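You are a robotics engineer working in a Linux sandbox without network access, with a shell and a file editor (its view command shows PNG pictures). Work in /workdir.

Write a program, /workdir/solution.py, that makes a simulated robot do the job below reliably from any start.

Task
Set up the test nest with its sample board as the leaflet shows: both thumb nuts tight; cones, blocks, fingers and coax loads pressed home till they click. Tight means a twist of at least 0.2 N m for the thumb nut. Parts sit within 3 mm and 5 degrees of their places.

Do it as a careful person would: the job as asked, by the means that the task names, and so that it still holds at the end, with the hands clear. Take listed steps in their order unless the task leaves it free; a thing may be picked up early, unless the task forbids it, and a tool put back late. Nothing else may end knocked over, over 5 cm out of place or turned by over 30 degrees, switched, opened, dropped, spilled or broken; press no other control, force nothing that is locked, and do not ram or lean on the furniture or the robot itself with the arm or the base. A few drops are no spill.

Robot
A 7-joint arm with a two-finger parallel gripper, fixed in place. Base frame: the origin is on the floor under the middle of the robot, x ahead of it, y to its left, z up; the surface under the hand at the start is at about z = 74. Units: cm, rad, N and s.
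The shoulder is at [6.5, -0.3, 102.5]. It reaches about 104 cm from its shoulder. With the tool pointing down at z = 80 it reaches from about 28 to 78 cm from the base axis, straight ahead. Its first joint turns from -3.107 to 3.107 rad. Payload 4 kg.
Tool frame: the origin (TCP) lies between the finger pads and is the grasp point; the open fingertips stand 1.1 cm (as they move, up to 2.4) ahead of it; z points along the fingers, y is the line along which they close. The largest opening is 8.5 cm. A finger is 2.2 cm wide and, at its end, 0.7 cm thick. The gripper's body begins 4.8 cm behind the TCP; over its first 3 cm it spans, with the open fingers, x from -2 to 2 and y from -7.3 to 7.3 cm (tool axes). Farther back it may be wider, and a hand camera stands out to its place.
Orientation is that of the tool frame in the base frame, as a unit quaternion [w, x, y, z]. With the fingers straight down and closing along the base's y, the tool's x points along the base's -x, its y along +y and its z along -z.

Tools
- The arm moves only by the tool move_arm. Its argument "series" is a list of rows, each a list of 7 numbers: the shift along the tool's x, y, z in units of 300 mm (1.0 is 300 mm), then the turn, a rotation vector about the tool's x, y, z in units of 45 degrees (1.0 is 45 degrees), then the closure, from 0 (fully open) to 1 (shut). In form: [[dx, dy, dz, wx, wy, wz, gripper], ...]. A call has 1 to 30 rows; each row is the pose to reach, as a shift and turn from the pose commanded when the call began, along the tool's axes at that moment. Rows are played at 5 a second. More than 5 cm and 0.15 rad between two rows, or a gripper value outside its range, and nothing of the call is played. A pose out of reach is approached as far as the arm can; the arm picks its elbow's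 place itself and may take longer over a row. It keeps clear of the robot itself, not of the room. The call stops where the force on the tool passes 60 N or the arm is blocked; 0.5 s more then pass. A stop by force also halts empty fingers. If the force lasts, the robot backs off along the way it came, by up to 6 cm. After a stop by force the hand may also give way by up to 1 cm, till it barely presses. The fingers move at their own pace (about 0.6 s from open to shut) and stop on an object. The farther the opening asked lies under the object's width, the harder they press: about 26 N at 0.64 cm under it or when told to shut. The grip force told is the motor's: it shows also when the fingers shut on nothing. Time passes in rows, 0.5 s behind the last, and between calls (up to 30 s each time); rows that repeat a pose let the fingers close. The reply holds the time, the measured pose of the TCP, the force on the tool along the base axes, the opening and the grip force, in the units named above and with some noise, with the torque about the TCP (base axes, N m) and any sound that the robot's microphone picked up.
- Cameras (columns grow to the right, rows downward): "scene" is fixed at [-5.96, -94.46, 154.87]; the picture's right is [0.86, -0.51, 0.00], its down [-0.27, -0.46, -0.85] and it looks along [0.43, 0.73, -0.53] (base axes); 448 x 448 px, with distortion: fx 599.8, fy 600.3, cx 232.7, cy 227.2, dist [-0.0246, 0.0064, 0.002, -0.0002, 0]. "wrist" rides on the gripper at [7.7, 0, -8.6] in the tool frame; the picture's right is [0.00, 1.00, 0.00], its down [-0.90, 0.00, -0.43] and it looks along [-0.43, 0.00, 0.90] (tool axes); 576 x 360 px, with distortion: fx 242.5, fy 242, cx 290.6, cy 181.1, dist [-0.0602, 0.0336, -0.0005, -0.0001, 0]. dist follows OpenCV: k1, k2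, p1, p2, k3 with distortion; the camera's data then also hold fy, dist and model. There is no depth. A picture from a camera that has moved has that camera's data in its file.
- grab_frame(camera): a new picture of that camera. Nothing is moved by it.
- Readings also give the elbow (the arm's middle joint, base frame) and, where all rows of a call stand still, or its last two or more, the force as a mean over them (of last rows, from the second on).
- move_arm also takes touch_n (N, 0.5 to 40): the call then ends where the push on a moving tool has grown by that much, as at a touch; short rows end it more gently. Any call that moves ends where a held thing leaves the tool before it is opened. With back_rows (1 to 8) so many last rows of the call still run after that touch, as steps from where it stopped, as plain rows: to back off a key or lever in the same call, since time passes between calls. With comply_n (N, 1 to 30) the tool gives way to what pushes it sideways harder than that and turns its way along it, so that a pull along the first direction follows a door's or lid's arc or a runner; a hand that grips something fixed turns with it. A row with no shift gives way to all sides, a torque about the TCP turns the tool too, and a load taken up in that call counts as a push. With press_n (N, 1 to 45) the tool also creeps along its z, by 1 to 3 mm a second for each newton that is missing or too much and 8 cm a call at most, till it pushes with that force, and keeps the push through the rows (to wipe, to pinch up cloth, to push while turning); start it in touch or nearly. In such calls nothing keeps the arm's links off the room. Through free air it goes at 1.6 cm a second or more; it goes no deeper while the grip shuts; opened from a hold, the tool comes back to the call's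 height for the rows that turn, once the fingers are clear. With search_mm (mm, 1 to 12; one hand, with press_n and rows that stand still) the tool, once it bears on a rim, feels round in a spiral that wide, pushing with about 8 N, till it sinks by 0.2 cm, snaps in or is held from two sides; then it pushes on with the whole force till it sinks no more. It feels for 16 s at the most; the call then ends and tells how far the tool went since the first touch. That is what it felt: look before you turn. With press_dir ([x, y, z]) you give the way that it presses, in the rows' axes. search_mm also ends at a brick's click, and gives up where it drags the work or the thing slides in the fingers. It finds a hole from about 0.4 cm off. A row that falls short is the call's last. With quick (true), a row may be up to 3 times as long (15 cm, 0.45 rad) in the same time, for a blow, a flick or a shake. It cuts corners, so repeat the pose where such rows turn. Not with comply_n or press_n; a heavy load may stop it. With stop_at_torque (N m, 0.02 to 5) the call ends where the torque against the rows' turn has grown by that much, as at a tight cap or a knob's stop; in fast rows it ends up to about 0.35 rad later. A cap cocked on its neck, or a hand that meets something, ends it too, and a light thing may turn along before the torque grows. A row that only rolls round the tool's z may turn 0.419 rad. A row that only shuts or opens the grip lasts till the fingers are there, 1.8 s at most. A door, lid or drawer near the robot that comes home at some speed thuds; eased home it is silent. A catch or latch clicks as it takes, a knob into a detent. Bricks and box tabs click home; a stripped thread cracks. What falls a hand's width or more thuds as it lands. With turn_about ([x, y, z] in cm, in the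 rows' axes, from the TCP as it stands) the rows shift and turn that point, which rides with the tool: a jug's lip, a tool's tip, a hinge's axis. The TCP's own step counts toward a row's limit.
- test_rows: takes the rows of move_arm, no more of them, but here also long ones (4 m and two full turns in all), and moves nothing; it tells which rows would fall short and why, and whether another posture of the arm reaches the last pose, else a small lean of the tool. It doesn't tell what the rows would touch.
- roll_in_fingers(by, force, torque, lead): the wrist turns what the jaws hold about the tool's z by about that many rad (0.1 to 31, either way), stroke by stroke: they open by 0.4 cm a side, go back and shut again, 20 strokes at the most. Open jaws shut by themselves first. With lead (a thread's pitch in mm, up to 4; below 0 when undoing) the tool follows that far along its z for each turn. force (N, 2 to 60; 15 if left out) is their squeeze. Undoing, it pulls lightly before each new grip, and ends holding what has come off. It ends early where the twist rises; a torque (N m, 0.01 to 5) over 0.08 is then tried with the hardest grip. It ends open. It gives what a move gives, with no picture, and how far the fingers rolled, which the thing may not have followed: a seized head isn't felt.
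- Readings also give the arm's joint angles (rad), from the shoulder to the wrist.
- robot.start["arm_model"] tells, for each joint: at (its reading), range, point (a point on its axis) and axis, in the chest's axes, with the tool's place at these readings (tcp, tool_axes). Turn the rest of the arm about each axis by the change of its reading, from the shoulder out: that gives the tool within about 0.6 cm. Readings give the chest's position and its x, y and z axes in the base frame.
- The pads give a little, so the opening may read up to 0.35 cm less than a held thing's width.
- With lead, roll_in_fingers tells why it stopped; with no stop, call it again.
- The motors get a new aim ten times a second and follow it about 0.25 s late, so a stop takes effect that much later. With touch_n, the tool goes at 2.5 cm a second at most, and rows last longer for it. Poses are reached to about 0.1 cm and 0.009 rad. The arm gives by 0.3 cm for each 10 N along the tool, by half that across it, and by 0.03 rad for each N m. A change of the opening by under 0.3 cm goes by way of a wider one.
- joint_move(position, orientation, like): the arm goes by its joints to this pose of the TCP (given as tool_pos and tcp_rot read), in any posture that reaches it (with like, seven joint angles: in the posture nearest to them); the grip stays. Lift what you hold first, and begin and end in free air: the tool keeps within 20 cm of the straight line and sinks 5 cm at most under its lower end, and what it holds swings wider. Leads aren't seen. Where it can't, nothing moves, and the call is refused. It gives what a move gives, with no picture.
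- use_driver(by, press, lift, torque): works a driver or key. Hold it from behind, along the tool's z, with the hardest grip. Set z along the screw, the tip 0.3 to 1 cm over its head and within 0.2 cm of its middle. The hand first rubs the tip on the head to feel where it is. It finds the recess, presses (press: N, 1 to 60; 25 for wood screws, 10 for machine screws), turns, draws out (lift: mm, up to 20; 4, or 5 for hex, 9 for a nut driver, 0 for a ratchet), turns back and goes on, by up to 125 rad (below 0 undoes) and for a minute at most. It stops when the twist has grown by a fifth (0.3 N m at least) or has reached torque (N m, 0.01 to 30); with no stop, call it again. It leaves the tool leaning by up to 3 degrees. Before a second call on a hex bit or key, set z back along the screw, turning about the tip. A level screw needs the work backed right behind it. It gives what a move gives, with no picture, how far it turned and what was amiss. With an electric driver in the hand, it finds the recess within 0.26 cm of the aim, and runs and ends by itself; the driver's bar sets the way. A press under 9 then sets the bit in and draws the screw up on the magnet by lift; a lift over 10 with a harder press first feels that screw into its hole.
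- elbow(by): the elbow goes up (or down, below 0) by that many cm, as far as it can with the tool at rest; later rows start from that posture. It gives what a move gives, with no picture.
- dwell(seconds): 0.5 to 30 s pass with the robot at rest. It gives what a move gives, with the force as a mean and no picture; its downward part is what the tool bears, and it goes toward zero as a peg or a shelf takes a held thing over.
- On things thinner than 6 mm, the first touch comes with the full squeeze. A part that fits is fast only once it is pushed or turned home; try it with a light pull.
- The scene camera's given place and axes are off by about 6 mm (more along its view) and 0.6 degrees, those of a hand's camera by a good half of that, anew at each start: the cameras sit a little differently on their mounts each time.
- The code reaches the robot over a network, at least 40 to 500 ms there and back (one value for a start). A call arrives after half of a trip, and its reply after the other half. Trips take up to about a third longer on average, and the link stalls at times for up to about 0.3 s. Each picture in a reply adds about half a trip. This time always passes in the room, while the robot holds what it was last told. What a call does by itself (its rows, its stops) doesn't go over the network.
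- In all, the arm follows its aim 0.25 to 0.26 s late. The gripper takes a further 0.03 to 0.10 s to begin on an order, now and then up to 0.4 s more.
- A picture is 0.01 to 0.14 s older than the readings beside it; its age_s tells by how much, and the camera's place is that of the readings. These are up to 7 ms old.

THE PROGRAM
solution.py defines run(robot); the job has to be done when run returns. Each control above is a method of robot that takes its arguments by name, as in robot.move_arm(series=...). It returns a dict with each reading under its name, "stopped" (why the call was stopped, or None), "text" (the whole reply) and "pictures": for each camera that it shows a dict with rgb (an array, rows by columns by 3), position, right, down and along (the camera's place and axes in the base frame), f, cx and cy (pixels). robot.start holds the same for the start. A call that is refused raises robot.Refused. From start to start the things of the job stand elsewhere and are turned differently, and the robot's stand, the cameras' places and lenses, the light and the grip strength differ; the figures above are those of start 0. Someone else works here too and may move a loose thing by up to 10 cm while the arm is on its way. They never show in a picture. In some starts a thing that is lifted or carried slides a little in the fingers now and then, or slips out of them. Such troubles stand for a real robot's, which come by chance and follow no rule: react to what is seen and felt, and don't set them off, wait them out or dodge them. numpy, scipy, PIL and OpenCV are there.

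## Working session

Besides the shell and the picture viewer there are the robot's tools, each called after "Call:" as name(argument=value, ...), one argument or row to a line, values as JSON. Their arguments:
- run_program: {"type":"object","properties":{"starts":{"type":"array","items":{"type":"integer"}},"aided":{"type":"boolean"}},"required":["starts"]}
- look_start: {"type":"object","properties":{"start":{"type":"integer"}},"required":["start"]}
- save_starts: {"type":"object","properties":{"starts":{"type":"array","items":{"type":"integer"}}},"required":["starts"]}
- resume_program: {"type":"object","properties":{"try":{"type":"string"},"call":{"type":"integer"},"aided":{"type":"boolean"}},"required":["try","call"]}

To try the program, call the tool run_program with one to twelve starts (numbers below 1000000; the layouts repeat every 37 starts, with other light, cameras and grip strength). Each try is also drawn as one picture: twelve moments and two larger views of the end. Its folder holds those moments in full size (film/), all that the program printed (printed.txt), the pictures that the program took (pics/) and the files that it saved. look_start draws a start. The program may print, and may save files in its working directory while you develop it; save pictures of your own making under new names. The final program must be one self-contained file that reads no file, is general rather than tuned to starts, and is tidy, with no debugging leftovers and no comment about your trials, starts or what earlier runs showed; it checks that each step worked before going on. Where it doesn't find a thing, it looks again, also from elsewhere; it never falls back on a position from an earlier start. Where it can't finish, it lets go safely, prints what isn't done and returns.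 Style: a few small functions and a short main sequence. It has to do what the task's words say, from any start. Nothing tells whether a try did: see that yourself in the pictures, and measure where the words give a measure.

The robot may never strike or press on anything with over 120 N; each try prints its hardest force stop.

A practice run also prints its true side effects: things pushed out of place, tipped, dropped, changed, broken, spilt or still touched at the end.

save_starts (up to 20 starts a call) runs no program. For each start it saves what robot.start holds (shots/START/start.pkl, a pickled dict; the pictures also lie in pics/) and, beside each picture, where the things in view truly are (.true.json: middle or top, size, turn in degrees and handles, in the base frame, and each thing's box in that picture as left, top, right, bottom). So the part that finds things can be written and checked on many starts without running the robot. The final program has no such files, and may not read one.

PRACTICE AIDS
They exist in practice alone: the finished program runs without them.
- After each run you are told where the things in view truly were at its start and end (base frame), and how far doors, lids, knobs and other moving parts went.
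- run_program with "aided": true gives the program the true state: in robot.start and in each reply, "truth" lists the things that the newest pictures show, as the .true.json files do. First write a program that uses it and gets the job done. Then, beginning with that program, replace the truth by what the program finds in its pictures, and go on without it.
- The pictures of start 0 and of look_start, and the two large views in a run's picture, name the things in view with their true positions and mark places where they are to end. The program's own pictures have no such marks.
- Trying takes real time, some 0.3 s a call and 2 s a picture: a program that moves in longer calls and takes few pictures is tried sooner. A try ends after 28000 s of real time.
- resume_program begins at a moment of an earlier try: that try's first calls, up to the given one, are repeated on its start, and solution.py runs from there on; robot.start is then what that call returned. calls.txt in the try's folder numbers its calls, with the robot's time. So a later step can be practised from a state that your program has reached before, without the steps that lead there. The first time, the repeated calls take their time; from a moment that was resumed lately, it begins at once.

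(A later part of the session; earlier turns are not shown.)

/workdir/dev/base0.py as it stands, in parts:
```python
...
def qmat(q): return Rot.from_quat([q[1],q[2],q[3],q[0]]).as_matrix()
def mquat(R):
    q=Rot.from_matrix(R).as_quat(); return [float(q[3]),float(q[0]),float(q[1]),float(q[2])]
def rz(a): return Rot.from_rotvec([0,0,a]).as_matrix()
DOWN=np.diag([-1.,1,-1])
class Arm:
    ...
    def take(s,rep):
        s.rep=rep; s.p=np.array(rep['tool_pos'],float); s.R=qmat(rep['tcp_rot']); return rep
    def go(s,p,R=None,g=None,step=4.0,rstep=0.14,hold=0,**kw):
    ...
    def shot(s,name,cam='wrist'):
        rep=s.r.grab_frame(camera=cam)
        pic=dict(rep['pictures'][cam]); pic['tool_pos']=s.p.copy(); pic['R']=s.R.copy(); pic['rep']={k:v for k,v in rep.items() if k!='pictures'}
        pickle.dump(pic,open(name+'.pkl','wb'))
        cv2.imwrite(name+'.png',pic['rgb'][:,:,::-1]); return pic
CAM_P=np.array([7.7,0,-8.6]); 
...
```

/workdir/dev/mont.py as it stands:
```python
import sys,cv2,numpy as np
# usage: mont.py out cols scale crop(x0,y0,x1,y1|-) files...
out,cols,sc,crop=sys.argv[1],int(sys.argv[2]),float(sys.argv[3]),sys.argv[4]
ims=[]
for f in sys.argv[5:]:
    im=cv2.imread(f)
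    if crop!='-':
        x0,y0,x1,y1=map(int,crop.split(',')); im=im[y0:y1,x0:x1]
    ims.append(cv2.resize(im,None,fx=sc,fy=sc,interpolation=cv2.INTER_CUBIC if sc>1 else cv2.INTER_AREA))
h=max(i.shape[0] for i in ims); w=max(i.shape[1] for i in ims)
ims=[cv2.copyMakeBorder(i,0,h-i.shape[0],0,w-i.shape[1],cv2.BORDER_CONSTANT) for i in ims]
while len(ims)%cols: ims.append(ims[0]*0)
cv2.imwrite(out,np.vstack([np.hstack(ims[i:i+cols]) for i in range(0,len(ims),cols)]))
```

View /workdir/v/a.png

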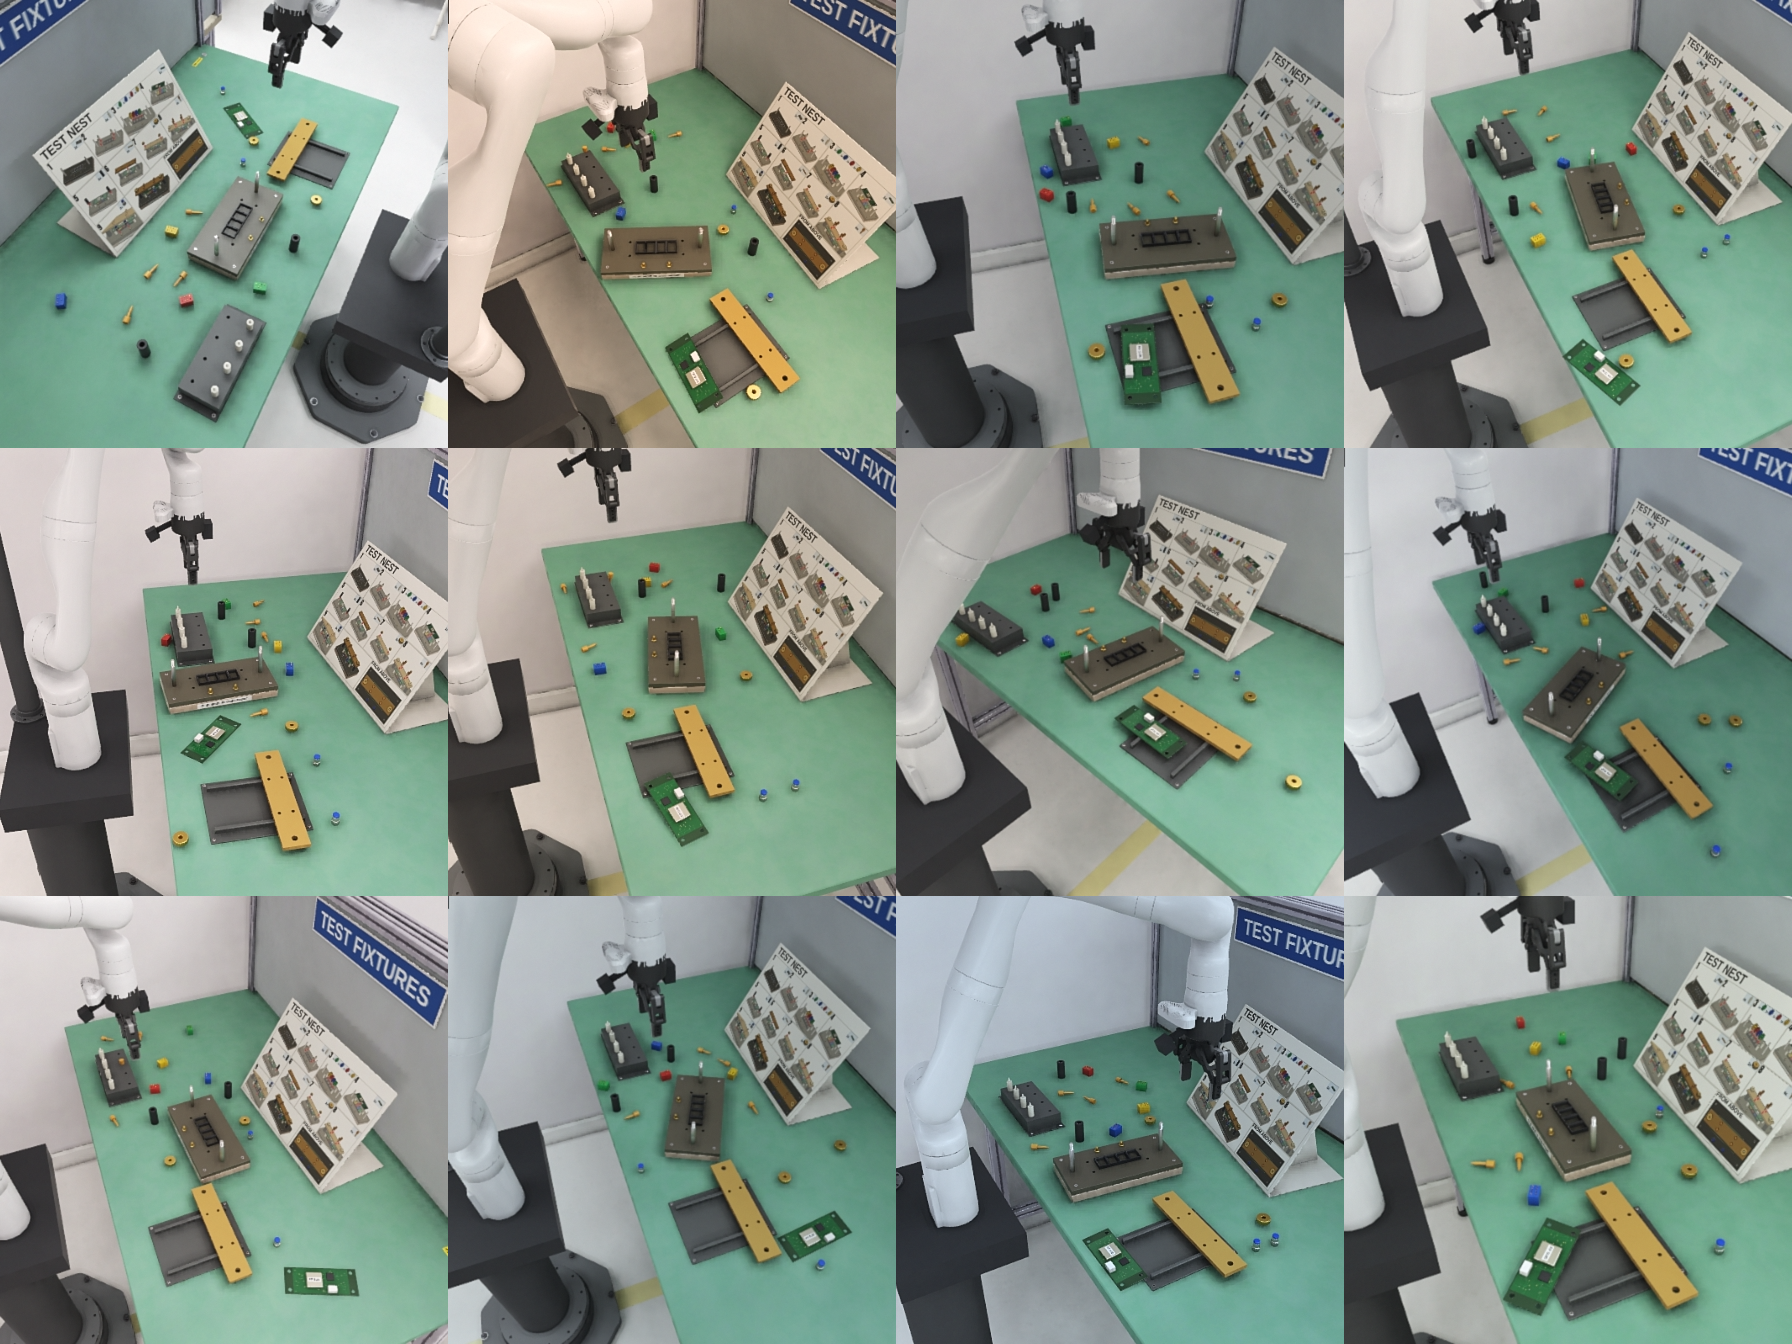

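View /workdir/v/b.png

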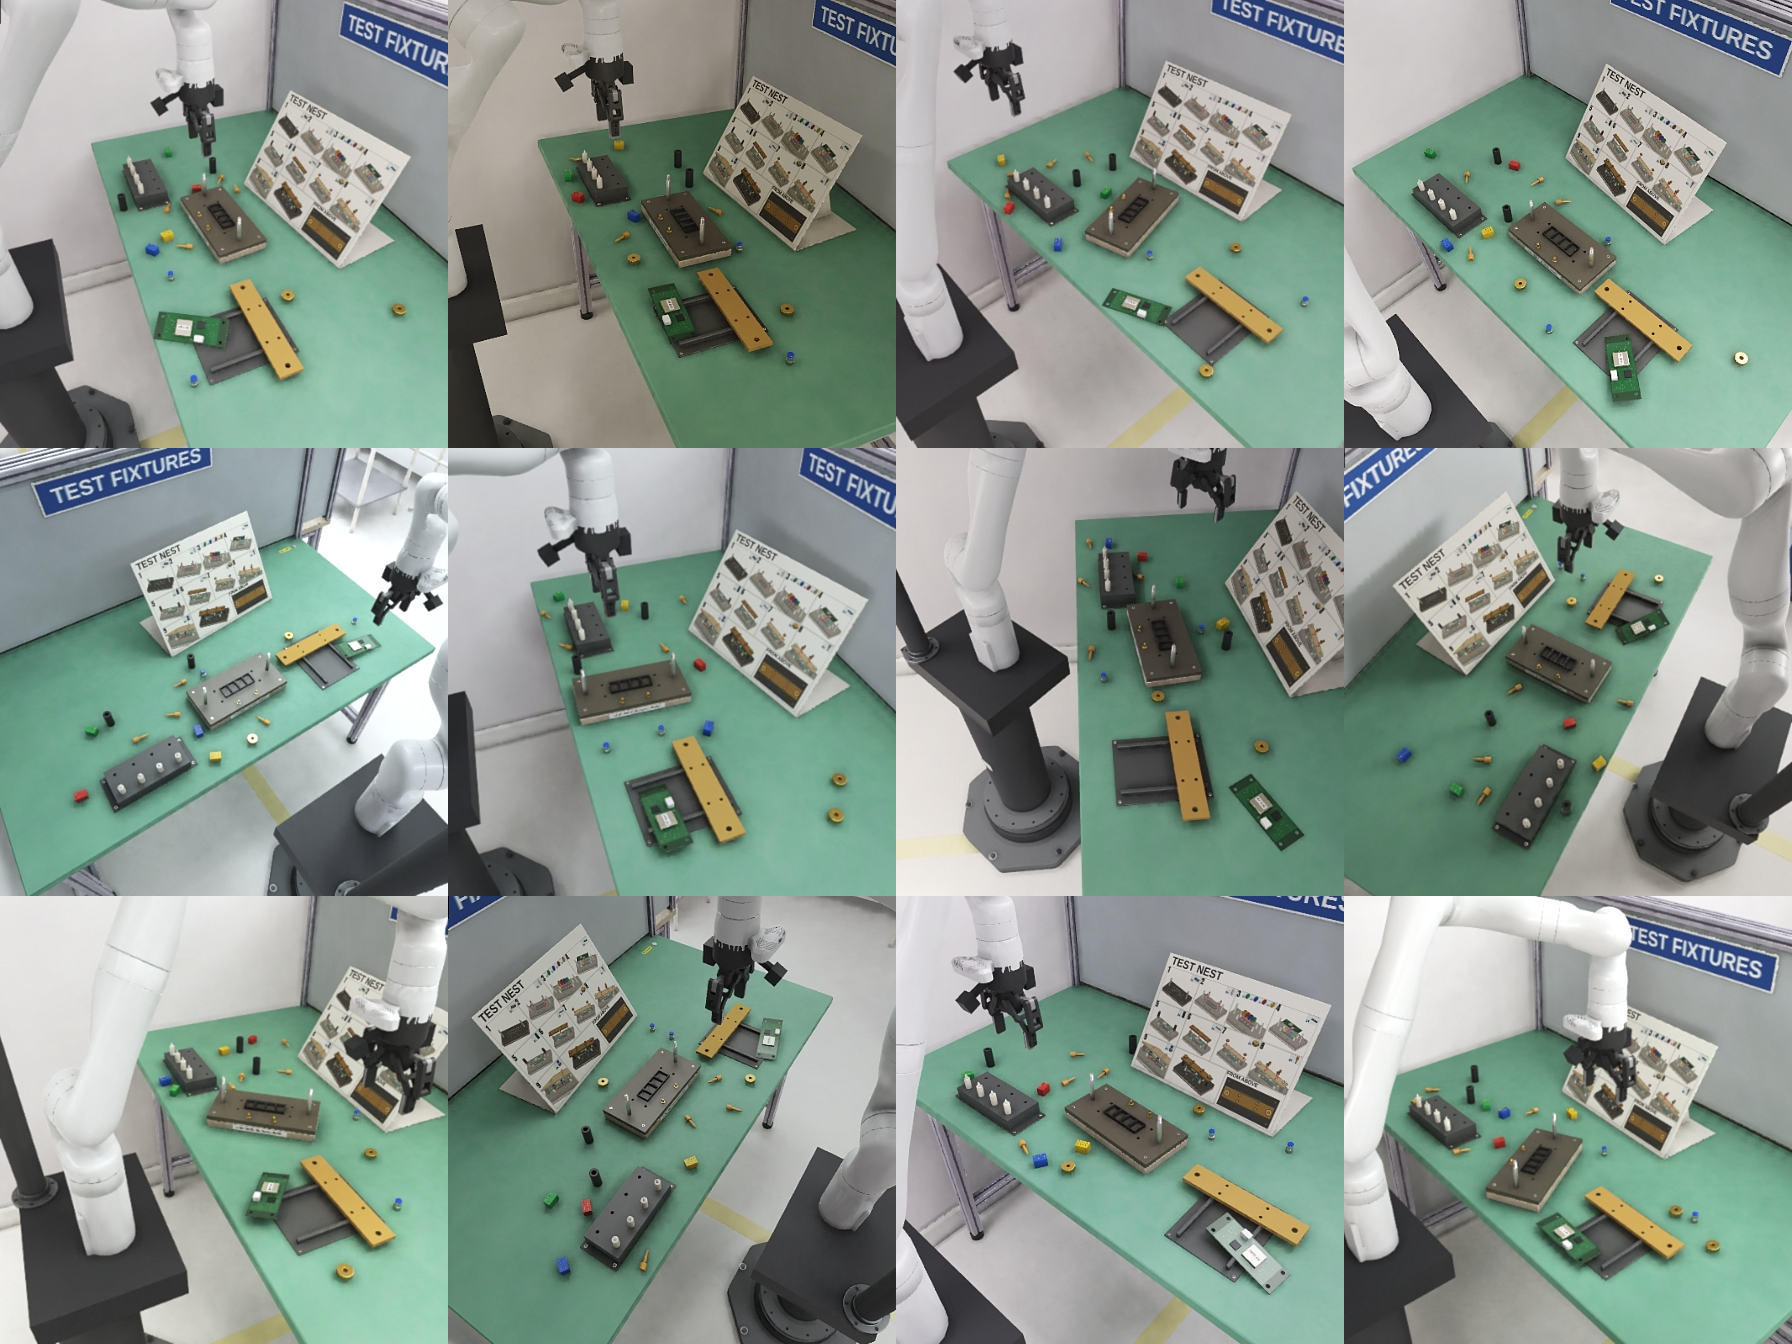

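```bash
cd /workdir; python3 - <<'EOF'
exec(open('dev/base0.py').read())
import json
np.set_printoptions(precision=3,suppress=True,linewidth=200)
for i in range(0,37,4):
    d=pickle.load(open(f'shots/{i}/start.pkl','rb')); w=d['pictures']['wrist']; R=qmat(d['tcp_rot'])
    print(i,R.T@(w['position']-d['tool_pos']),R.T@w['along'],R.T@w['right'],w['f'],w['fy'],w['cx'],w['cy'],w['dist'],w['rgb'].shape,d['arm_model']['point'][0],d['chest position'])
print()
for i in range(37):
    for t in json.load(open(f'shots/{i}/pics/000_scene.true.json'))['things']:
        d=np.hypot(t['centre'][0]-6,t['centre'][1])
        if d>70 or d<25: print(i,t['name'],t['centre'],round(d,1),t['yaw'],end='; ')
EOF
cat >> dev/base0.py <<'EOF'
def ry(a): return Rot.from_rotvec([0,a,0]).as_matrix()
def rx(a): return Rot.from_rotvec([a,0,0]).as_matrix()
def ik(p,R):
    W=np.array(p)-30.95*R[:,2]-[6,0,102.5]; L=np.linalg.norm(W); a,b=42.1,31.45
    c=(L*L-a*a-b*b)/(2*a*b)
    if abs(c)>1: return None
    q4=np.arccos(c); q1=np.arctan2(W[1],W[0]); q2=np.arccos(W[2]/L)-np.arctan2(b*np.sin(q4),a+b*np.cos(q4))
    M=(rz(q1)@ry(q2+q4)).T@R
    q5=np.arctan2(M[1,2],M[0,2]); q6=np.arccos(M[2,2])
    if abs(q5)>np.pi/2+.5: q5-=np.pi*np.sign(q5); q6=-q6
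    N=(rz(q5)@ry(q6)).T@M
    q7=np.arctan2(-N[1,0],-N[0,0])
    return [q1,q2,0,q4,-q5,q6,-q7]
OUT=rz(np.pi)@DOWN
def jm(a,p,R):
    t=time.time(); t0=a.rep['time']; q=ik(p,R)
    try: r=a.take(a.r.joint_move(position=[float(x) for x in p],orientation=mquat(R),like=[float(x) for x in q]))
    except a.r.Refused as e: print('refused',e); return
    print('jm',np.round(p,2),r['tool_pos'],np.round(q,2),r['joint angles'],round(r['time']-t0,1),round(time.time()-t,1),r['stopped'])
EOF
python3 - <<'EOF'
exec(open('/workdir/dev/base0.py').read())
print()
print(np.round(ik([28.78,35.73,109.35],DOWN),2), np.round(ik([64.58, 11.83, 95.39],qmat([-0.039, 0.779, 0.048, 0.623])),2),np.round(ik([44.93, 11.74, 110.05],qmat([0.0, -0.569, 0.823, -0.001])),2))
EOF
```

```text
0 [ 7.58  0.12 -8.65] [-0.431  0.     0.902] [-0.  1. -0.] 242.5 242.0 290.6 181.1 [-0.06   0.034 -0.001 -0.     0.   ] (360, 576, 3) [6.0, 0.0, -12.84] [0.0, 0.03, 102.49]
4 [ 7.69  0.17 -8.68] [-0.43   0.001  0.903] [-0.     1.    -0.001] 242.5 242.0 290.6 181.1 [-0.06   0.034 -0.001 -0.     0.   ] (360, 576, 3) [6.0, 0.0, -12.84] [0.0, -0.01, 102.48]
8 [ 7.57  -0.123 -8.67 ] [-0.432 -0.     0.902] [-0.001  1.    -0.   ] 242.5 242.0 290.6 181.1 [-0.06   0.034 -0.001 -0.     0.   ] (360, 576, 3) [6.0, 0.0, -12.84] [-0.01, 0.0, 102.49]
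12 [ 7.77  0.09 -8.66] [-0.431  0.001  0.902] [0.002 1.    0.   ] 242.5 242.0 290.6 181.1 [-0.06   0.034 -0.001 -0.     0.   ] (360, 576, 3) [6.0, 0.0, -12.84] [-0.0, -0.02, 102.48]
16 [ 7.7  -0.11 -8.47] [-0.43  -0.     0.903] [-0.001  1.     0.   ] 242.5 242.0 290.6 181.1 [-0.06   0.034 -0.001 -0.     0.   ] (360, 576, 3) [6.0, 0.0, -12.84] [0.02, -0.01, 102.47]
20 [ 7.7  -0.13 -8.66] [-0.431  0.     0.902] [-0.  1. -0.] 242.5 242.0 290.6 181.1 [-0.06   0.034 -0.001 -0.     0.   ] (360, 576, 3) [6.0, 0.0, -12.84] [-0.01, -0.01, 102.46]
24 [ 7.76 -0.15 -8.67] [-0.431  0.001  0.902] [-0.001  1.    -0.001] 242.5 242.0 290.6 181.1 [-0.06   0.034 -0.001 -0.     0.   ] (360, 576, 3) [6.0, 0.0, -12.84] [0.01, 0.01, 102.49]
28 [ 7.54  0.02 -8.65] [-0.43  -0.002  0.903] [-0.002  1.     0.001] 242.5 242.0 290.6 181.1 [-0.06   0.034 -0.001 -0.     0.   ] (360, 576, 3) [6.0, 0.0, -12.84] [-0.0, -0.0, 102.48]
32 [ 7.52  0.07 -8.66] [-0.432  0.     0.902] [0.001 1.    0.001] 242.5 242.0 290.6 181.1 [-0.06   0.034 -0.001 -0.     0.   ] (360, 576, 3) [6.0, 0.0, -12.84] [-0.0, -0.01, 102.47]
36 [ 7.55  0.04 -8.64] [-0.432 -0.002  0.902] [-0.002  1.     0.001] 242.5 242.0 290.6 181.1 [-0.06   0.034 -0.001 -0.     0.   ] (360, 576, 3) [6.0, 0.0, -12.84] [-0.0, 0.01, 102.47]

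0 spacer sleeve [59.3, 53.8, 76.5] 75.7 -93.0; 0 probe block [68.3, 41.1, 75.3] 74.6 45.0; 1 spacer sleeve [61.5, 44.1, 76.5] 70.9 -78.0; 1 probe block [75.3, 32.7, 75.3] 76.6 23.0; 3 spacer sleeve [67.4, 40.0, 76.5] 73.3 119.0; 3 probe block [58.8, 47.5, 75.3] 71.0 162.0; 3 thumb nut [74.9, -32.6, 74.7] 76.2 -176.0; 4 spacer sleeve [26.9, 8.2, 76.5] 22.5 11.0; 4 probe block [27.4, 3.7, 75.3] 21.7 29.0; 5 sample board [58.4, -48.2, 74.6] 71.2 179.0; 5 probe block [77.8, 31.7, 75.3] 78.5 106.0; 5 probe block [61.8, 43.0, 75.3] 70.4 -158.0; 5 thumb nut [77.5, -32.6, 74.7] 78.6 90.0; 5 thumb nut [73.3, -27.4, 74.7] 72.7 99.0; 6 spacer sleeve [60.6, 47.9, 76.5] 72.6 44.0; 6 probe block [50.6, 60.2, 75.3] 74.9 -148.0; 6 probe block [60.4, 62.5, 75.3] 82.9 61.0; 6 probe block [71.8, 41.5, 75.3] 77.8 53.0; 7 probe block [26.1, 12.8, 75.3] 23.8 137.0; 8 probe block [74.9, 36.7, 75.3] 78.1 174.0; 9 sample board [29.6, -73.3, 74.6] 77.0 -116.0; 9 thumb nut [32.8, -77.2, 74.7] 81.7 6.0; 10 probe block [66.3, 43.5, 75.3] 74.4 -151.0; 10 probe block [61.1, 57.5, 75.3] 79.6 50.0; 10 push finger [53.6, 59.0, 74.7] 75.8 -23.0; 11 sample board [68.6, -35.2, 74.6] 71.8 106.0; 12 probe block [71.8, 45.8, 75.3] 80.2 -145.0; 13 probe block [60.3, 50.3, 75.3] 74.0 10.0; 13 probe block [59.8, 58.8, 75.3] 79.7 139.0; 13 probe block [69.0, 48.5, 75.3] 79.5 -16.0; 13 push finger [54.9, 50.2, 74.7] 70.1 -127.0; 14 thumb nut [72.6, -26.7, 74.7] 71.8 -124.0; 16 probe block [47.1, 57.8, 75.3] 70.9 14.0; 17 spacer sleeve [74.3, 36.6, 76.5] 77.5 -46.0; 17 probe block [58.9, 52.1, 75.3] 74.2 60.0; 19 spacer sleeve [47.2, 57.9, 76.5] 71.1 102.0; 19 probe block [73.8, 42.8, 75.3] 80.2 80.0; 19 thumb nut [76.5, -24.1, 74.7] 74.5 78.0; 20 sample board [64.9, -38.6, 74.6] 70.4 -24.0; 20 probe block [67.3, 55.1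, 75.3] 82.4 -8.0; 21 thumb nut [84.2, -12.7, 74.7] 79.2 163.0; 23 probe block [52.7, 52.2, 75.3] 70.0 -8.0; 24 probe block [56.1, 50.5, 75.3] 71.1 -3.0; 24 thumb nut [83.5, -32.8, 74.7] 84.2 -72.0; 25 spacer sleeve [72.7, 32.0, 76.5] 74.0 -91.0; 25 probe block [60.4, 49.4, 75.3] 73.5 -115.0; 25 thumb nut [69.9, -34.7, 74.7] 72.7 -70.0; 26 spacer sleeve [73.5, 22.7, 76.5] 71.2 105.0; 26 thumb nut [74.4, -24.1, 74.7] 72.5 -45.0; 27 spacer sleeve [65.6, 44.4, 76.5] 74.3 -134.0; 27 probe block [67.5, 38.8, 75.3] 72.7 25.0; 27 probe block [52.9, 61.6, 75.3] 77.4 19.0; 27 thumb nut [62.4, -41.8, 74.7] 70.2 47.0; 28 spacer sleeve [63.0, 43.1, 76.5] 71.5 -58.0; 28 probe block [47.5, 57.0, 75.3] 70.5 173.0; 28 probe block [62.9, 48.4, 75.3] 74.7 -47.0; 29 spacer sleeve [67.0, 36.4, 76.5] 71.0 87.0; 29 probe block [62.9, 43.3, 75.3] 71.5 -20.0; 29 thumb nut [85.2, -33.4, 74.7] 86.0 92.0; 29 thumb nut [79.8, -40.0, 74.7] 83.9 55.0; 30 sample board [11.9, -70.4, 74.6] 70.6 -109.0; 31 probe block [72.5, 42.7, 75.3] 79.0 173.0; 32 spacer sleeve [58.8, 57.6, 76.5] 78.1 111.0; 32 probe block [53.6, 58.2, 75.3] 75.2 102.0; 32 probe block [65.4, 62.0, 75.3] 85.9 -63.0; 32 push finger [74.4, 55.6, 74.7] 88.1 177.0; 34 spacer sleeve [59.0, 51.3, 76.5] 73.8 62.0; 34 spacer sleeve [88.2, 26.3, 76.5] 86.3 -102.0; 34 thumb nut [78.0, -2.6, 74.7] 72.0 94.0; 34 push finger [77.1, 36.3, 74.7] 79.8 -140.0; 35 spacer sleeve [59.5, 45.6, 76.5] 70.3 -27.0; 36 thumb nut [77.7, -34.0, 74.7] 79.4 -13.0; 36 push finger [71.3, 37.4, 74.7] 75.3 -39.0; 
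[ 1.    0.27  0.    1.4  -0.    1.48  2.14] [ 0.28  0.74  0.    2.36 -0.15 -1.31  0.01] [ 0.29  0.22  0.    1.43  0.    1.49 -2.23]
```

```bash
cd /workdir; cat dev/base0.py > solution.py; cat >> solution.py <<'EOF'
def look(a,name,c,yaw,d,tilt=0.,roll=0.):
    R=rz(yaw)@OUT@ry(tilt)@rx(roll)
    v=np.array([-0.25,0,0.97])
    p=np.array(c)-R@(CAM_P+d*v)
    jm(a,p,R); a.take(a.r.dwell(seconds=0.5)); a.shot(name)
def run(robot):
    a=Arm(robot)
    T=time.time()
    sc=robot.start['pictures']['scene']
    jm(a,[45,0,110],OUT)
    c=sc['position']+sc['along']*55
    print(c)
    jm(a,[30,-40,118],rz(-1)@OUT)
    for k,(yaw,g) in enumerate([(-0.53,0),(-0.53-np.pi/2,0),(-0.53-np.pi/2,0.7)]):
        R=rz(-0.535)@rx(-0.56)@rz(yaw+0.535)@OUT
        jm(a,c+R[:,2]*9,R); a.go(a.p,g=g,hold=6); a.shot(f'G{k}','scene'); a.shot(f'W{k}')
    jm(a,[30,-40,118],rz(-1)@OUT)
    jm(a,[60,-8,95],OUT)
    a.go([60,-8,78],OUT)
    for g in (0,0.2,0.35,0.6,0.75,0.85,1.0):
        a.go([60,-8,77],OUT,g=g,hold=6)
        r=a.go([60,-8,74.5],OUT,step=0.15,touch_n=4)
        print(g,r['grip_width'],r['tool_pos'],r['wrist_force'],r['stopped'])
        r=a.take(robot.dwell(seconds=0.6)); print('   ',r['tool_pos'],r['wrist_force'])
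    a.go([60,-8,98],OUT,g=0)
    print('T',time.time()-T)
    k=0
    for yaw,d,tilt,roll in [(0,25,0,0),(1.5,25,0,0),(-1.5,25,0,0),(2.5,25,0,0),(-2.5,25,0,0),(0,25,.45,0),(0,25,-.5,0),(0,25,0,.45),(0,25,0,-.45),(0.9,19,0,0),(-2.25,19,0,0),(0.9,22,.6,0),(-2.25,22,.6,0)]:
        look(a,f'B{k}',[47.3,6.5,77],yaw,d,tilt,roll); k+=1
    print('T',time.time()-T)
    for nm,c,d in [('PL',[49.5,-20.5,76.4],19),('BO',[37.1,-24.6,76],17),('HO',[39,40.5,77.5],20),('SL',[49.1,48.9,76.5],17),('BL',[59.5,25.4,75.3],15),('FI',[52.2,25,74.7],15),('NU',[60.4,-37.3,74.7],15),('LO',[61,-14,75],15)]:
        jm(a,a.p+[0,0,8],a.R)
        jm(a,[c[0],c[1],97],OUT)
        az=np.arctan2(c[1],c[0]-6)
        for k,(yaw,tilt) in enumerate([(0,0),(1.5,0),(-1.5,0),(1.5,-.55),(-1.5,-.55)]):
            look(a,f'{nm}{k}',c,az+yaw,d,tilt)
    print('T',time.time()-T)
EOF
```

```text
(no output)
```

Call:
run_program(
  starts=[0],
  aided=true,
)

```text
start 0: the program ran to its end; ended at 547 s after 214 calls; force stops 0; side effects: none; picture: runs/007_start0/film.png
truly, at the start (base frame, cm): test nest base middle [47.3, 6.5, 79.3], turned -39.0 degrees; sample board middle [37.1, -24.6, 76.0], turned 176.0 degrees; spacer sleeve middle [59.3, 53.8, 76.5], turned -93.0 degrees; spacer sleeve middle [49.1, 48.9, 76.5], turned 164.0 degrees; press plate middle [49.5, -20.5, 76.0], turned -90.0 degrees; guide cone middle [37.0, 48.0, 78.8], turned -90.0 degrees; guide cone middle [37.0, 43.0, 78.8], turned -90.0 degrees; guide cone middle [37.0, 38.0, 78.8], turned -90.0 degrees; guide cone middle [37.0, 33.0, 78.8], turned -90.0 degrees; probe block middle [52.7, 40.9, 75.3], turned 103.0 degrees; probe block middle [59.5, 25.4, 75.3], turned -132.0 degrees; probe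 block middle [65.9, 19.0, 75.3], turned 112.0 degrees; probe block middle [68.3, 41.1, 75.3], turned 45.0 degrees; thumb nut middle [72.8, -16.6, 74.7], turned -163.0 degrees; thumb nut middle [60.4, -37.3, 74.7], turned 145.0 degrees; push finger middle [32.9, 35.6, 74.7], turned -177.0 degrees
truly, at the end (base frame, cm): test nest base middle [47.3, 6.5, 79.3], turned -39.0 degrees; sample board middle [37.1, -24.6, 76.0], turned 176.0 degrees; spacer sleeve middle [59.3, 53.8, 76.5], turned -93.0 degrees; spacer sleeve middle [49.1, 48.9, 76.5], turned 164.0 degrees; press plate middle [49.5, -20.5, 76.0], turned -90.0 degrees; guide cone middle [37.0, 43.0, 78.8], turned -90.0 degrees; guide cone middle [37.0, 38.0, 78.8], turned -90.0 degrees; guide cone middle [37.0, 33.0, 78.8], turned -90.0 degrees; probe block middle [52.7, 40.9, 75.3], turned 103.0 degrees; probe block middle [59.5, 25.4, 75.3], turned -132.0 degrees; probe block middle [65.9, 19.0, 75.3], turned 112.0 degrees; probe block middle [68.3, 41.1, 75.3], turned 45.0 degrees; thumb nut middle [72.8, -16.6, 74.7], turned -163.0 degrees; thumb nut middle [60.4, -37.3, 74.7], turned 145.0 degrees; push finger middle [32.9, 35.6, 74.7], turned -177.0 degrees; push finger middle [52.2, 25.0, 74.7], turned 164.0 degrees
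None
jm [52.31 24.77 81.84] [52.33, 24.75, 81.85] [0.78 0.88 0.   1.42 0.57 1.12 0.88] [0.775, 0.881, -0.009, 1.417, 0.579, 1.124, 0.88] 7.9 10.0 None
jm [52.06 25.22 81.84] [52.09, 25.23, 81.83] [ 0.21  0.88  0.    1.42 -0.57  1.12 -0.88] [0.215, 0.885, 0.014, 1.412, -0.583, 1.134, -0.874] 5.9 8.2 None
jm [52.08 25.25 89.83] [52.15, 25.25, 89.89] [ 0.21  0.77  0.    1.35 -0.54  1.28 -0.98] [0.208, 0.77, 0.002, 1.351, -0.536, 1.279, -0.983] 1.3 1.0 None
jm [ 60.4 -37.3  97. ] [60.36, -37.33, 96.93] [-0.6   0.96  0.    0.56 -0.    1.61  0.6 ] [-0.593, 0.965, 0.04, 0.56, -0.033, 1.62, 0.611] 5.3 2.7 None
jm [ 57.14 -35.07  80.65] [57.18, -35.05, 80.64] [-0.6   0.96  0.    1.11 -0.    1.07 -0.  ] [-0.599, 0.958, 0.014, 1.112, -0.016, 1.07, 0.01] 2.4 1.5 None
jm [ 57.94 -40.39  80.65] [57.95, -40.44, 80.65] [-0.66  1.05  0.    0.9  -0.    1.19  1.56] [-0.67, 1.056, -0.021, 0.895, 0.021, 1.19, 1.552] 5.3 3.3 None
jm [ 62.4  -33.89  80.65] [62.4, -33.85, 80.65] [-0.54  1.05  0.    0.9  -0.    1.19 -1.56] [-0.545, 1.052, -0.003, 0.899, 0.003, 1.189, -1.555] 9.8 6.4 None
jm [ 60.24 -37.5   81.84] [60.23, -37.47, 81.84] [-0.37  1.19  0.    0.7   0.53  1.45  1.15] [-0.37, 1.19, -0.002, 0.698, 0.527, 1.452, 1.15] 8.7 8.1 None
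jm [ 60.53 -37.08  81.84] [60.46, -37.09, 81.82] [-0.83  1.19  0.    0.7  -0.53  1.45 -1.15] [-0.833, 1.194, 0.01, 0.693, -0.536, 1.461, -1.147] 7.5 9.7 None
jm [ 60.46 -37.08  89.82] [60.46, -37.07, 89.78] [-0.83  1.12  0.    0.6  -0.52  1.6  -1.24] [-0.833, 1.121, 0.014, 0.599, -0.532, 1.606, -1.23] 1.3 2.1 None
jm [ 61 -14  97] [60.99, -14.0, 96.97] [-0.25  0.67  0.    1.14 -0.    1.33  0.25] [-0.257, 0.674, -0.009, 1.136, 0.005, 1.333, 0.246] 5.0 6.7 None
jm [ 57.17 -13.03  80.95] [57.14, -13.03, 80.94] [-0.25  0.77  0.    1.53 -0.    0.85 -0.  ] [-0.239, 0.766, 0.019, 1.531, -0.014, 0.841, 0.012] 2.2 3.0 None
jm [ 59.76 -17.75  80.95] [59.78, -17.72, 80.94] [-0.32  0.84  0.    1.37 -0.    0.93  1.57] [-0.328, 0.84, -0.016, 1.368, 0.016, 0.934, 1.559] 5.4 2.8 None
jm [ 61.7  -10.11  80.95] [61.68, -10.12, 80.98] [-0.18  0.84  0.    1.37 -0.    0.93 -1.57] [-0.168, 0.838, 0.026, 1.37, -0.026, 0.932, -1.545] 9.8 7.1 None
jm [ 60.92 -14.24  82.14] [60.85, -14.27, 82.18] [0.02 0.96 0.   1.23 0.56 1.21 0.96] [0.017, 0.953, 0.002, 1.237, 0.555, 1.206, 0.963] 8.1 7.7 None
jm [ 61.05 -13.75  82.14] [61.01, -13.74, 82.16] [-0.52  0.96  0.    1.23 -0.56  1.21 -0.96] [-0.513, 0.956, 0.014, 1.232, -0.567, 1.218, -0.955] 6.4 7.1 None
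T 552.8763864040375
```

```bash
cd /workdir; R=runs/007_start0; sed -n 1,28p $R/printed.txt | cut -c1-230; grep ^T $R/printed.txt; python3 dev/mont.py v/a.png 3 1.35 - $R/G{0,1,2}.png
```

```text
jm [ 45   0 110] [45.03, -0.01, 109.99] [ 0.    0.18  0.    1.48 -0.    1.48 -0.  ] [0.04, 0.183, 0.058, 1.48, -0.014, 1.478, 0.023] 7.0 4.4 None
[ 17.8495 -54.3375 125.742 ]
jm [ 30 -40 118] [29.98, -39.97, 118.03] [-1.03  0.39  0.    0.94 -0.    1.81  0.03] [-1.037, 0.394, -0.002, 0.932, -0.002, 1.815, 0.038] 3.3 3.0 None
jm [ 15.41 -58.45 118.12] [15.29, -58.46, 118.19] [-1.19  0.4   0.    1.07  0.45  1.33  0.63] [-1.173, 0.401, 0.035, 1.066, 0.431, 1.328, 0.642] 2.5 1.7 None
jm [ 15.41 -58.45 118.12] [15.38, -58.47, 118.17] [-1.19  0.4   0.    1.07  0.45  1.33 -0.94] [-1.168, 0.403, 0.044, 1.065, 0.424, 1.33, -0.925] 5.5 3.2 None
jm [ 15.41 -58.45 118.12] [15.38, -58.47, 118.17] [-1.19  0.4   0.    1.07  0.45  1.33 -0.94] [-1.169, 0.403, 0.044, 1.065, 0.424, 1.33, -0.925] 1.0 0.8 None
jm [ 30 -40 118] [30.04, -39.99, 118.02] [-1.03  0.39  0.    0.94 -0.    1.81  0.03] [-1.044, 0.393, -0.021, 0.934, 0.01, 1.813, 0.024] 3.8 2.7 None
jm [60 -8 95] [59.98, -7.99, 95.0] [-0.15  0.63  0.    1.28 -0.    1.23  0.15] [-0.159, 0.634, -0.016, 1.278, 0.009, 1.23, 0.143] 3.1 2.4 None
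0 8.54 [59.95, -8.0, 75.1] [-0.2, -0.6, 1.2] stopped in row 17: the force on the tool changed by as much as was asked; the commanded pose now lies on the row's line, as far along as the tool got
    [59.95, -8.0, 75.1] [0.0, 0.8, 0.1]
0.2 6.82 [59.89, -7.96, 75.68] [-0.1, 0.3, -0.1] stopped in row 12: the force on the tool changed by as much as was asked; the commanded pose now lies on the row's line, as far along as the tool got
    [59.9, -7.97, 75.69] [-0.6, 0.6, 0.2]
0.35 5.55 [60.04, -8.03, 75.98] [-0.6, 0.3, 1.4] stopped in row 9: the force on the tool changed by as much as was asked; the commanded pose now lies on the row's line, as far along as the tool got
    [60.14, -8.09, 76.0] [0.0, -0.4, -0.3]
0.6 3.41 [59.98, -7.97, 76.34] [-0.7, -0.3, 0.6] stopped in row 8: the force on the tool changed by as much as was asked; the commanded pose now lies on the row's line, as far along as the tool got
    [59.95, -8.05, 76.33] [0.9, -0.2, -0.3]
0.75 2.14 [60.05, -7.83, 76.43] [-1.0, -0.1, 0.8] stopped in row 8: the force on the tool changed by as much as was asked; the commanded pose now lies on the row's line, as far along as the tool got
    [59.98, -7.82, 76.44] [-0.1, 0.9, -0.1]
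0.85 1.33 [60.04, -7.97, 76.45] [0.0, 0.3, 1.0] stopped in row 6: the force on the tool changed by as much as was asked; the commanded pose now lies on the row's line, as far along as the tool got
    [60.05, -7.97, 76.45] [-0.5, -0.3, -0.7]
1.0 0.0 [59.94, -8.1, 76.4] [-0.6, -0.8, 0.9] stopped in row 8: the force on the tool changed by as much as was asked; the commanded pose now lies on the row's line, as far along as the tool got
    [60.06, -8.07, 76.37] [0.2, 0.1, 0.2]
T 80.57324290275574
jm [45.85  6.5  92.65] [45.81, 6.53, 92.7] [ 0.16  0.36  0.    1.83 -0.    0.95 -0.16] [0.157, 0.358, -0.003, 1.834, 0.003, 0.949, -0.162] 2.3 3.0 None
jm [47.2   5.05 92.65] [47.18, 5.08, 92.61] [ 0.12  0.38  0.    1.8  -0.    0.96  1.38] [0.117, 0.38, -0.003, 1.799, 0.003, 0.96, 1.375] 5.3 6.6 None
jm [47.2   7.95 92.65] [47.22, 7.93, 92.68] [ 0.19  0.39  0.    1.78 -0.    0.97 -1.69] [0.206, 0.387, 0.026, 1.785, -0.012, 0.963, -1.674] 9.7 5.8 None
jm [48.46  5.63 92.65] [48.43, 5.65, 92.62] [ 0.13  0.41  0.    1.75 -0.    0.98  2.37] [0.122, 0.407, -0.009, 1.758, 0.002, 0.974, 2.367] 12.5 7.5 None
jm [48.46  7.37 92.65] [48.49, 7.37, 92.63] [ 0.17  0.41  0.    1.75 -0.    0.98 -2.67] [0.183, 0.412, 0.017, 1.747, -0.005, 0.981, -2.665] 15.3 10.5 None
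T 80.57324290275574
T 201.49865126609802
T 552.8763864040375
```

View /workdir/v/a.png

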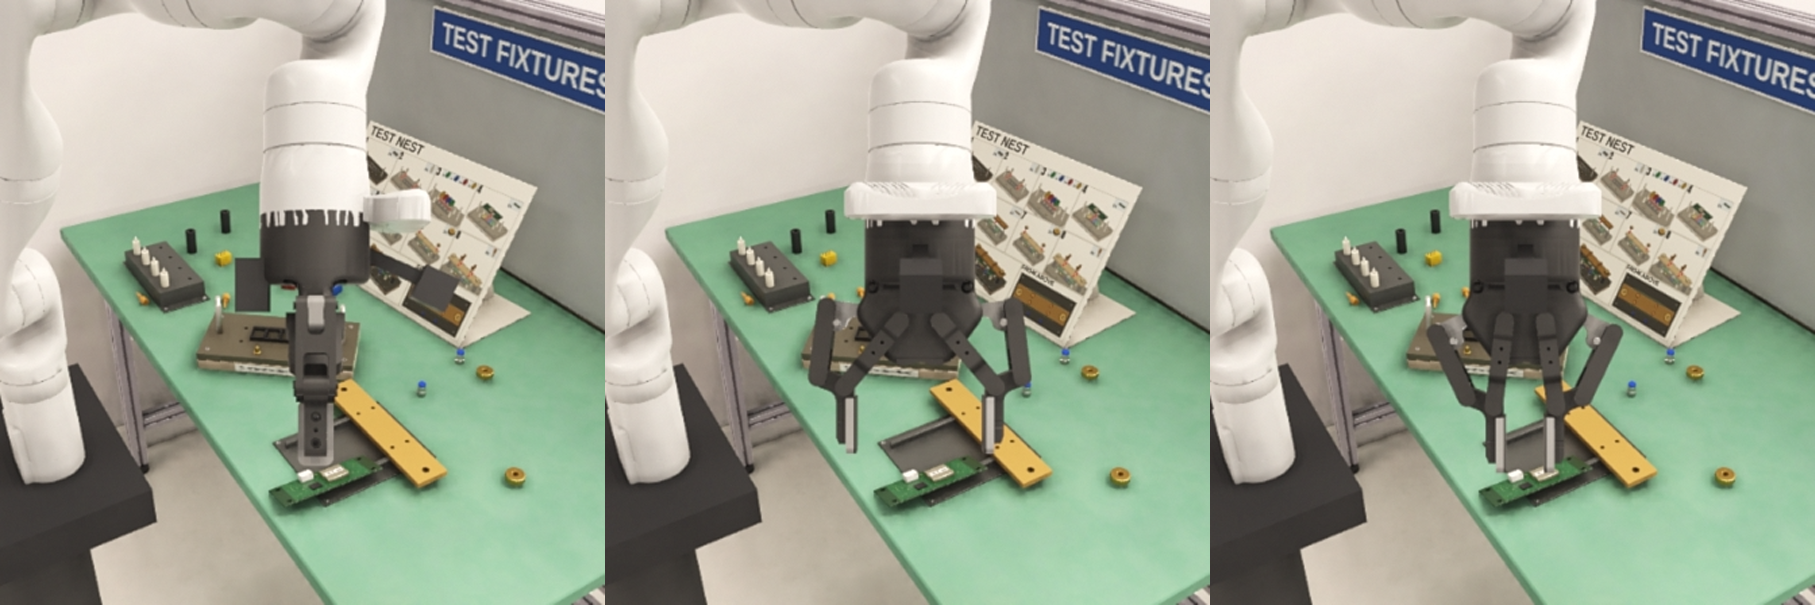

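```bash
cd /workdir; cat >> dev/base0.py <<'EOF'
def proj(p,X):
    X=np.atleast_2d(X)-p['position']; z=X@p['along']; x=X@p['right']/z; y=X@p['down']/z
    k1,k2,p1,p2,k3=p['dist']; r=x*x+y*y; s=1+r*(k1+r*(k2+r*k3))
    return np.c_[p['f']*(x*s+2*p1*x*y+p2*(r+2*x*x))+p['cx'],p['fy']*(y*s+p1*(r+2*y*y)+2*p2*x*y)+p['cy']]
EOF
python3 - <<'EOF'
exec(open('/workdir/dev/base0.py').read())
out=[]
for k in range(3):
    p=pickle.load(open(f'runs/007_start0/G{k}.pkl','rb')); S=3
    im=cv2.resize(p['rgb'][:,:,::-1],None,fx=S,fy=S,interpolation=cv2.INTER_CUBIC)
    im=(255*(im/255.)**0.6).astype(np.uint8)
    for a in range(-10,11,2):
        for z in range(-20,4,2):
            t=np.array([a,0,z]) if k==0 else np.array([0,a,z])
            u=(proj(p,p['tool_pos']+p['R']@t)[0]+.5)*S-.5
            cv2.circle(im,tuple(int(x) for x in u),3 if (a==0 or z%10==0) else 2,(0,0,255) if (a==0 or z%10==0) else (0,255,255),-1)
    out.append(im[300:1120,400:1060])
cv2.imwrite('v/a.png',np.hstack(out))
EOF
```

```text
(no output)
```

View /workdir/v/a.png

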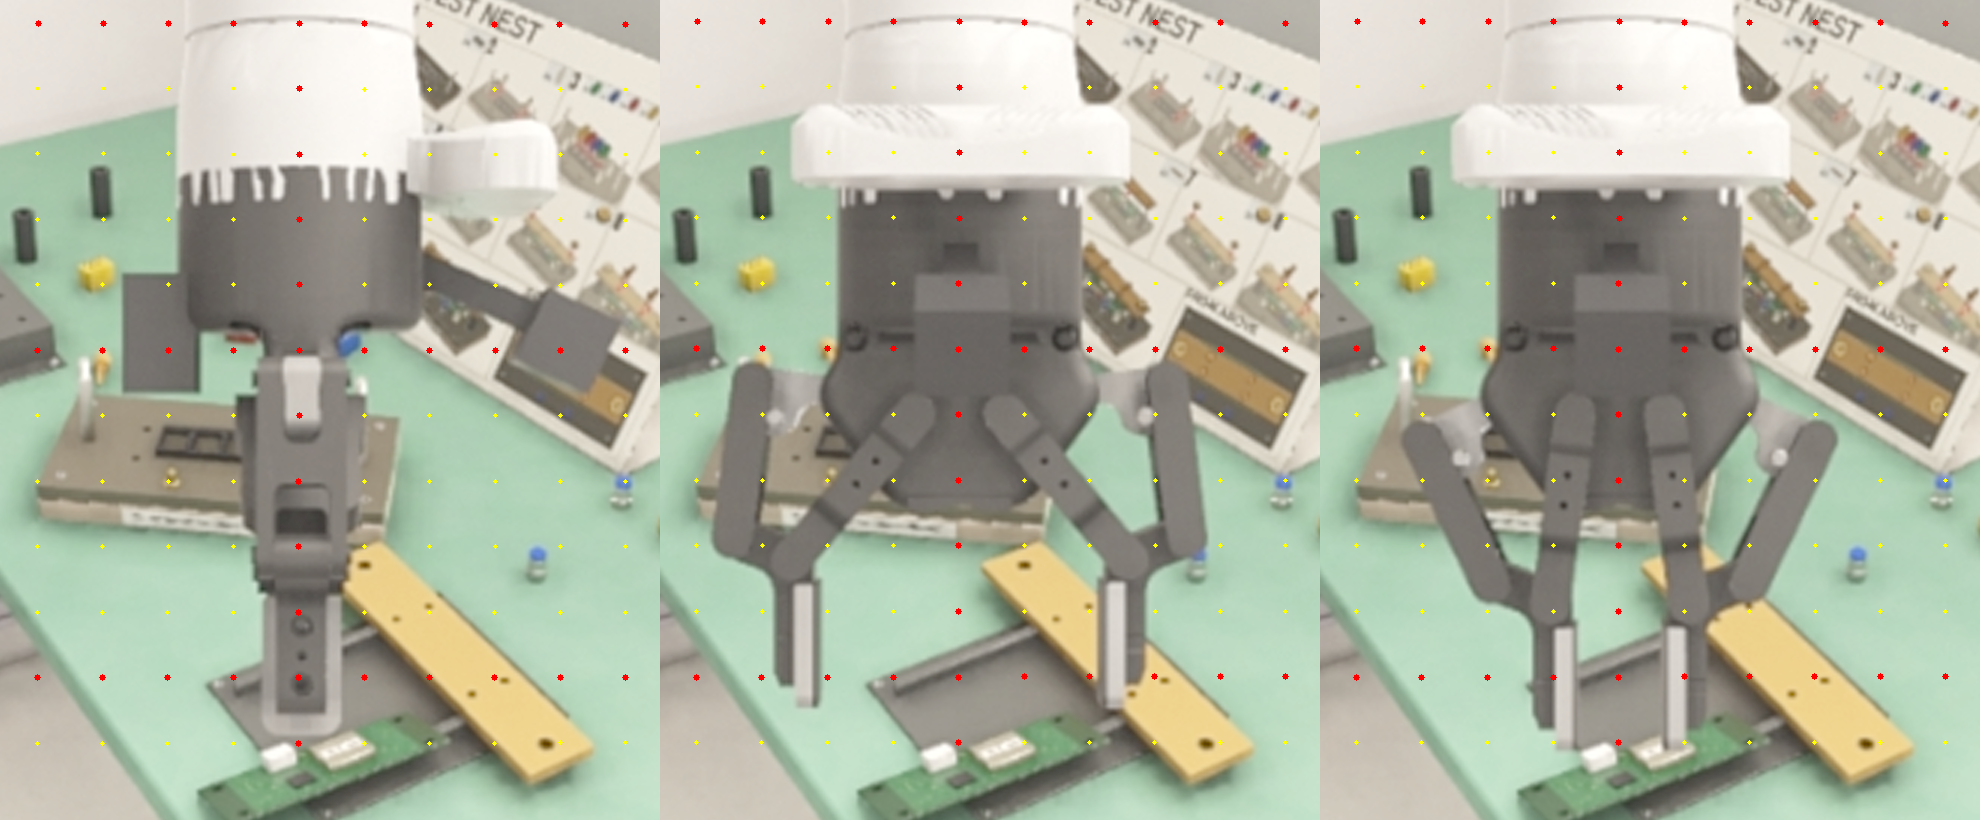

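```bash
cd /workdir; cat > dev/side.py <<'EOF'
exec(open('/workdir/dev/base0.py').read())
def rect(p,O,ex,ey,w,h,s):
    gx,gy=np.meshgrid((np.arange(int(w*s))+.5)/s-w/2,h/2-(np.arange(int(h*s))+.5)/s)
    X=np.array(O)+gx.reshape(-1,1)*ex+gy.reshape(-1,1)*ey
    uv=proj(p,X).reshape(*gx.shape,2).astype(np.float32)
    im=cv2.remap(p['rgb'][:,:,::-1],uv[...,0],uv[...,1],cv2.INTER_CUBIC)
    im=(255*(im/255.)**0.75).astype(np.uint8)
    for x in range(-int(w/2),int(w/2)+1):
        for y in range(-int(h/2),int(h/2)+1):
            cv2.circle(im,(int((x+w/2)*s),int((h/2-y)*s)),2 if (x%5==0 and y%5==0) else 1,(0,0,255),-1)
    return im
def L(n,run='007_start0'): return pickle.load(open(f'/workdir/runs/{run}/{n}.pkl','rb'))
EOF
python3 - <<'EOF'
exec(open('/workdir/dev/side.py').read())
R=rz(np.radians(-39))
a=[rect(L(n),[47.3,6.5,77.2],R[:,0],R[:,1],30,15,30) for n in ('B9','B10')]
b=[cv2.resize(L(n)['rgb'][20:245,63:513,::-1],None,fx=2,fy=2,interpolation=cv2.INTER_CUBIC) for n in ('B11','B12','B6','B7')]
cv2.imwrite('v/a.png',np.vstack([np.hstack(a),np.hstack(b[:2]),np.hstack(b[2:])]))
EOF
```

```text
(no output)
```

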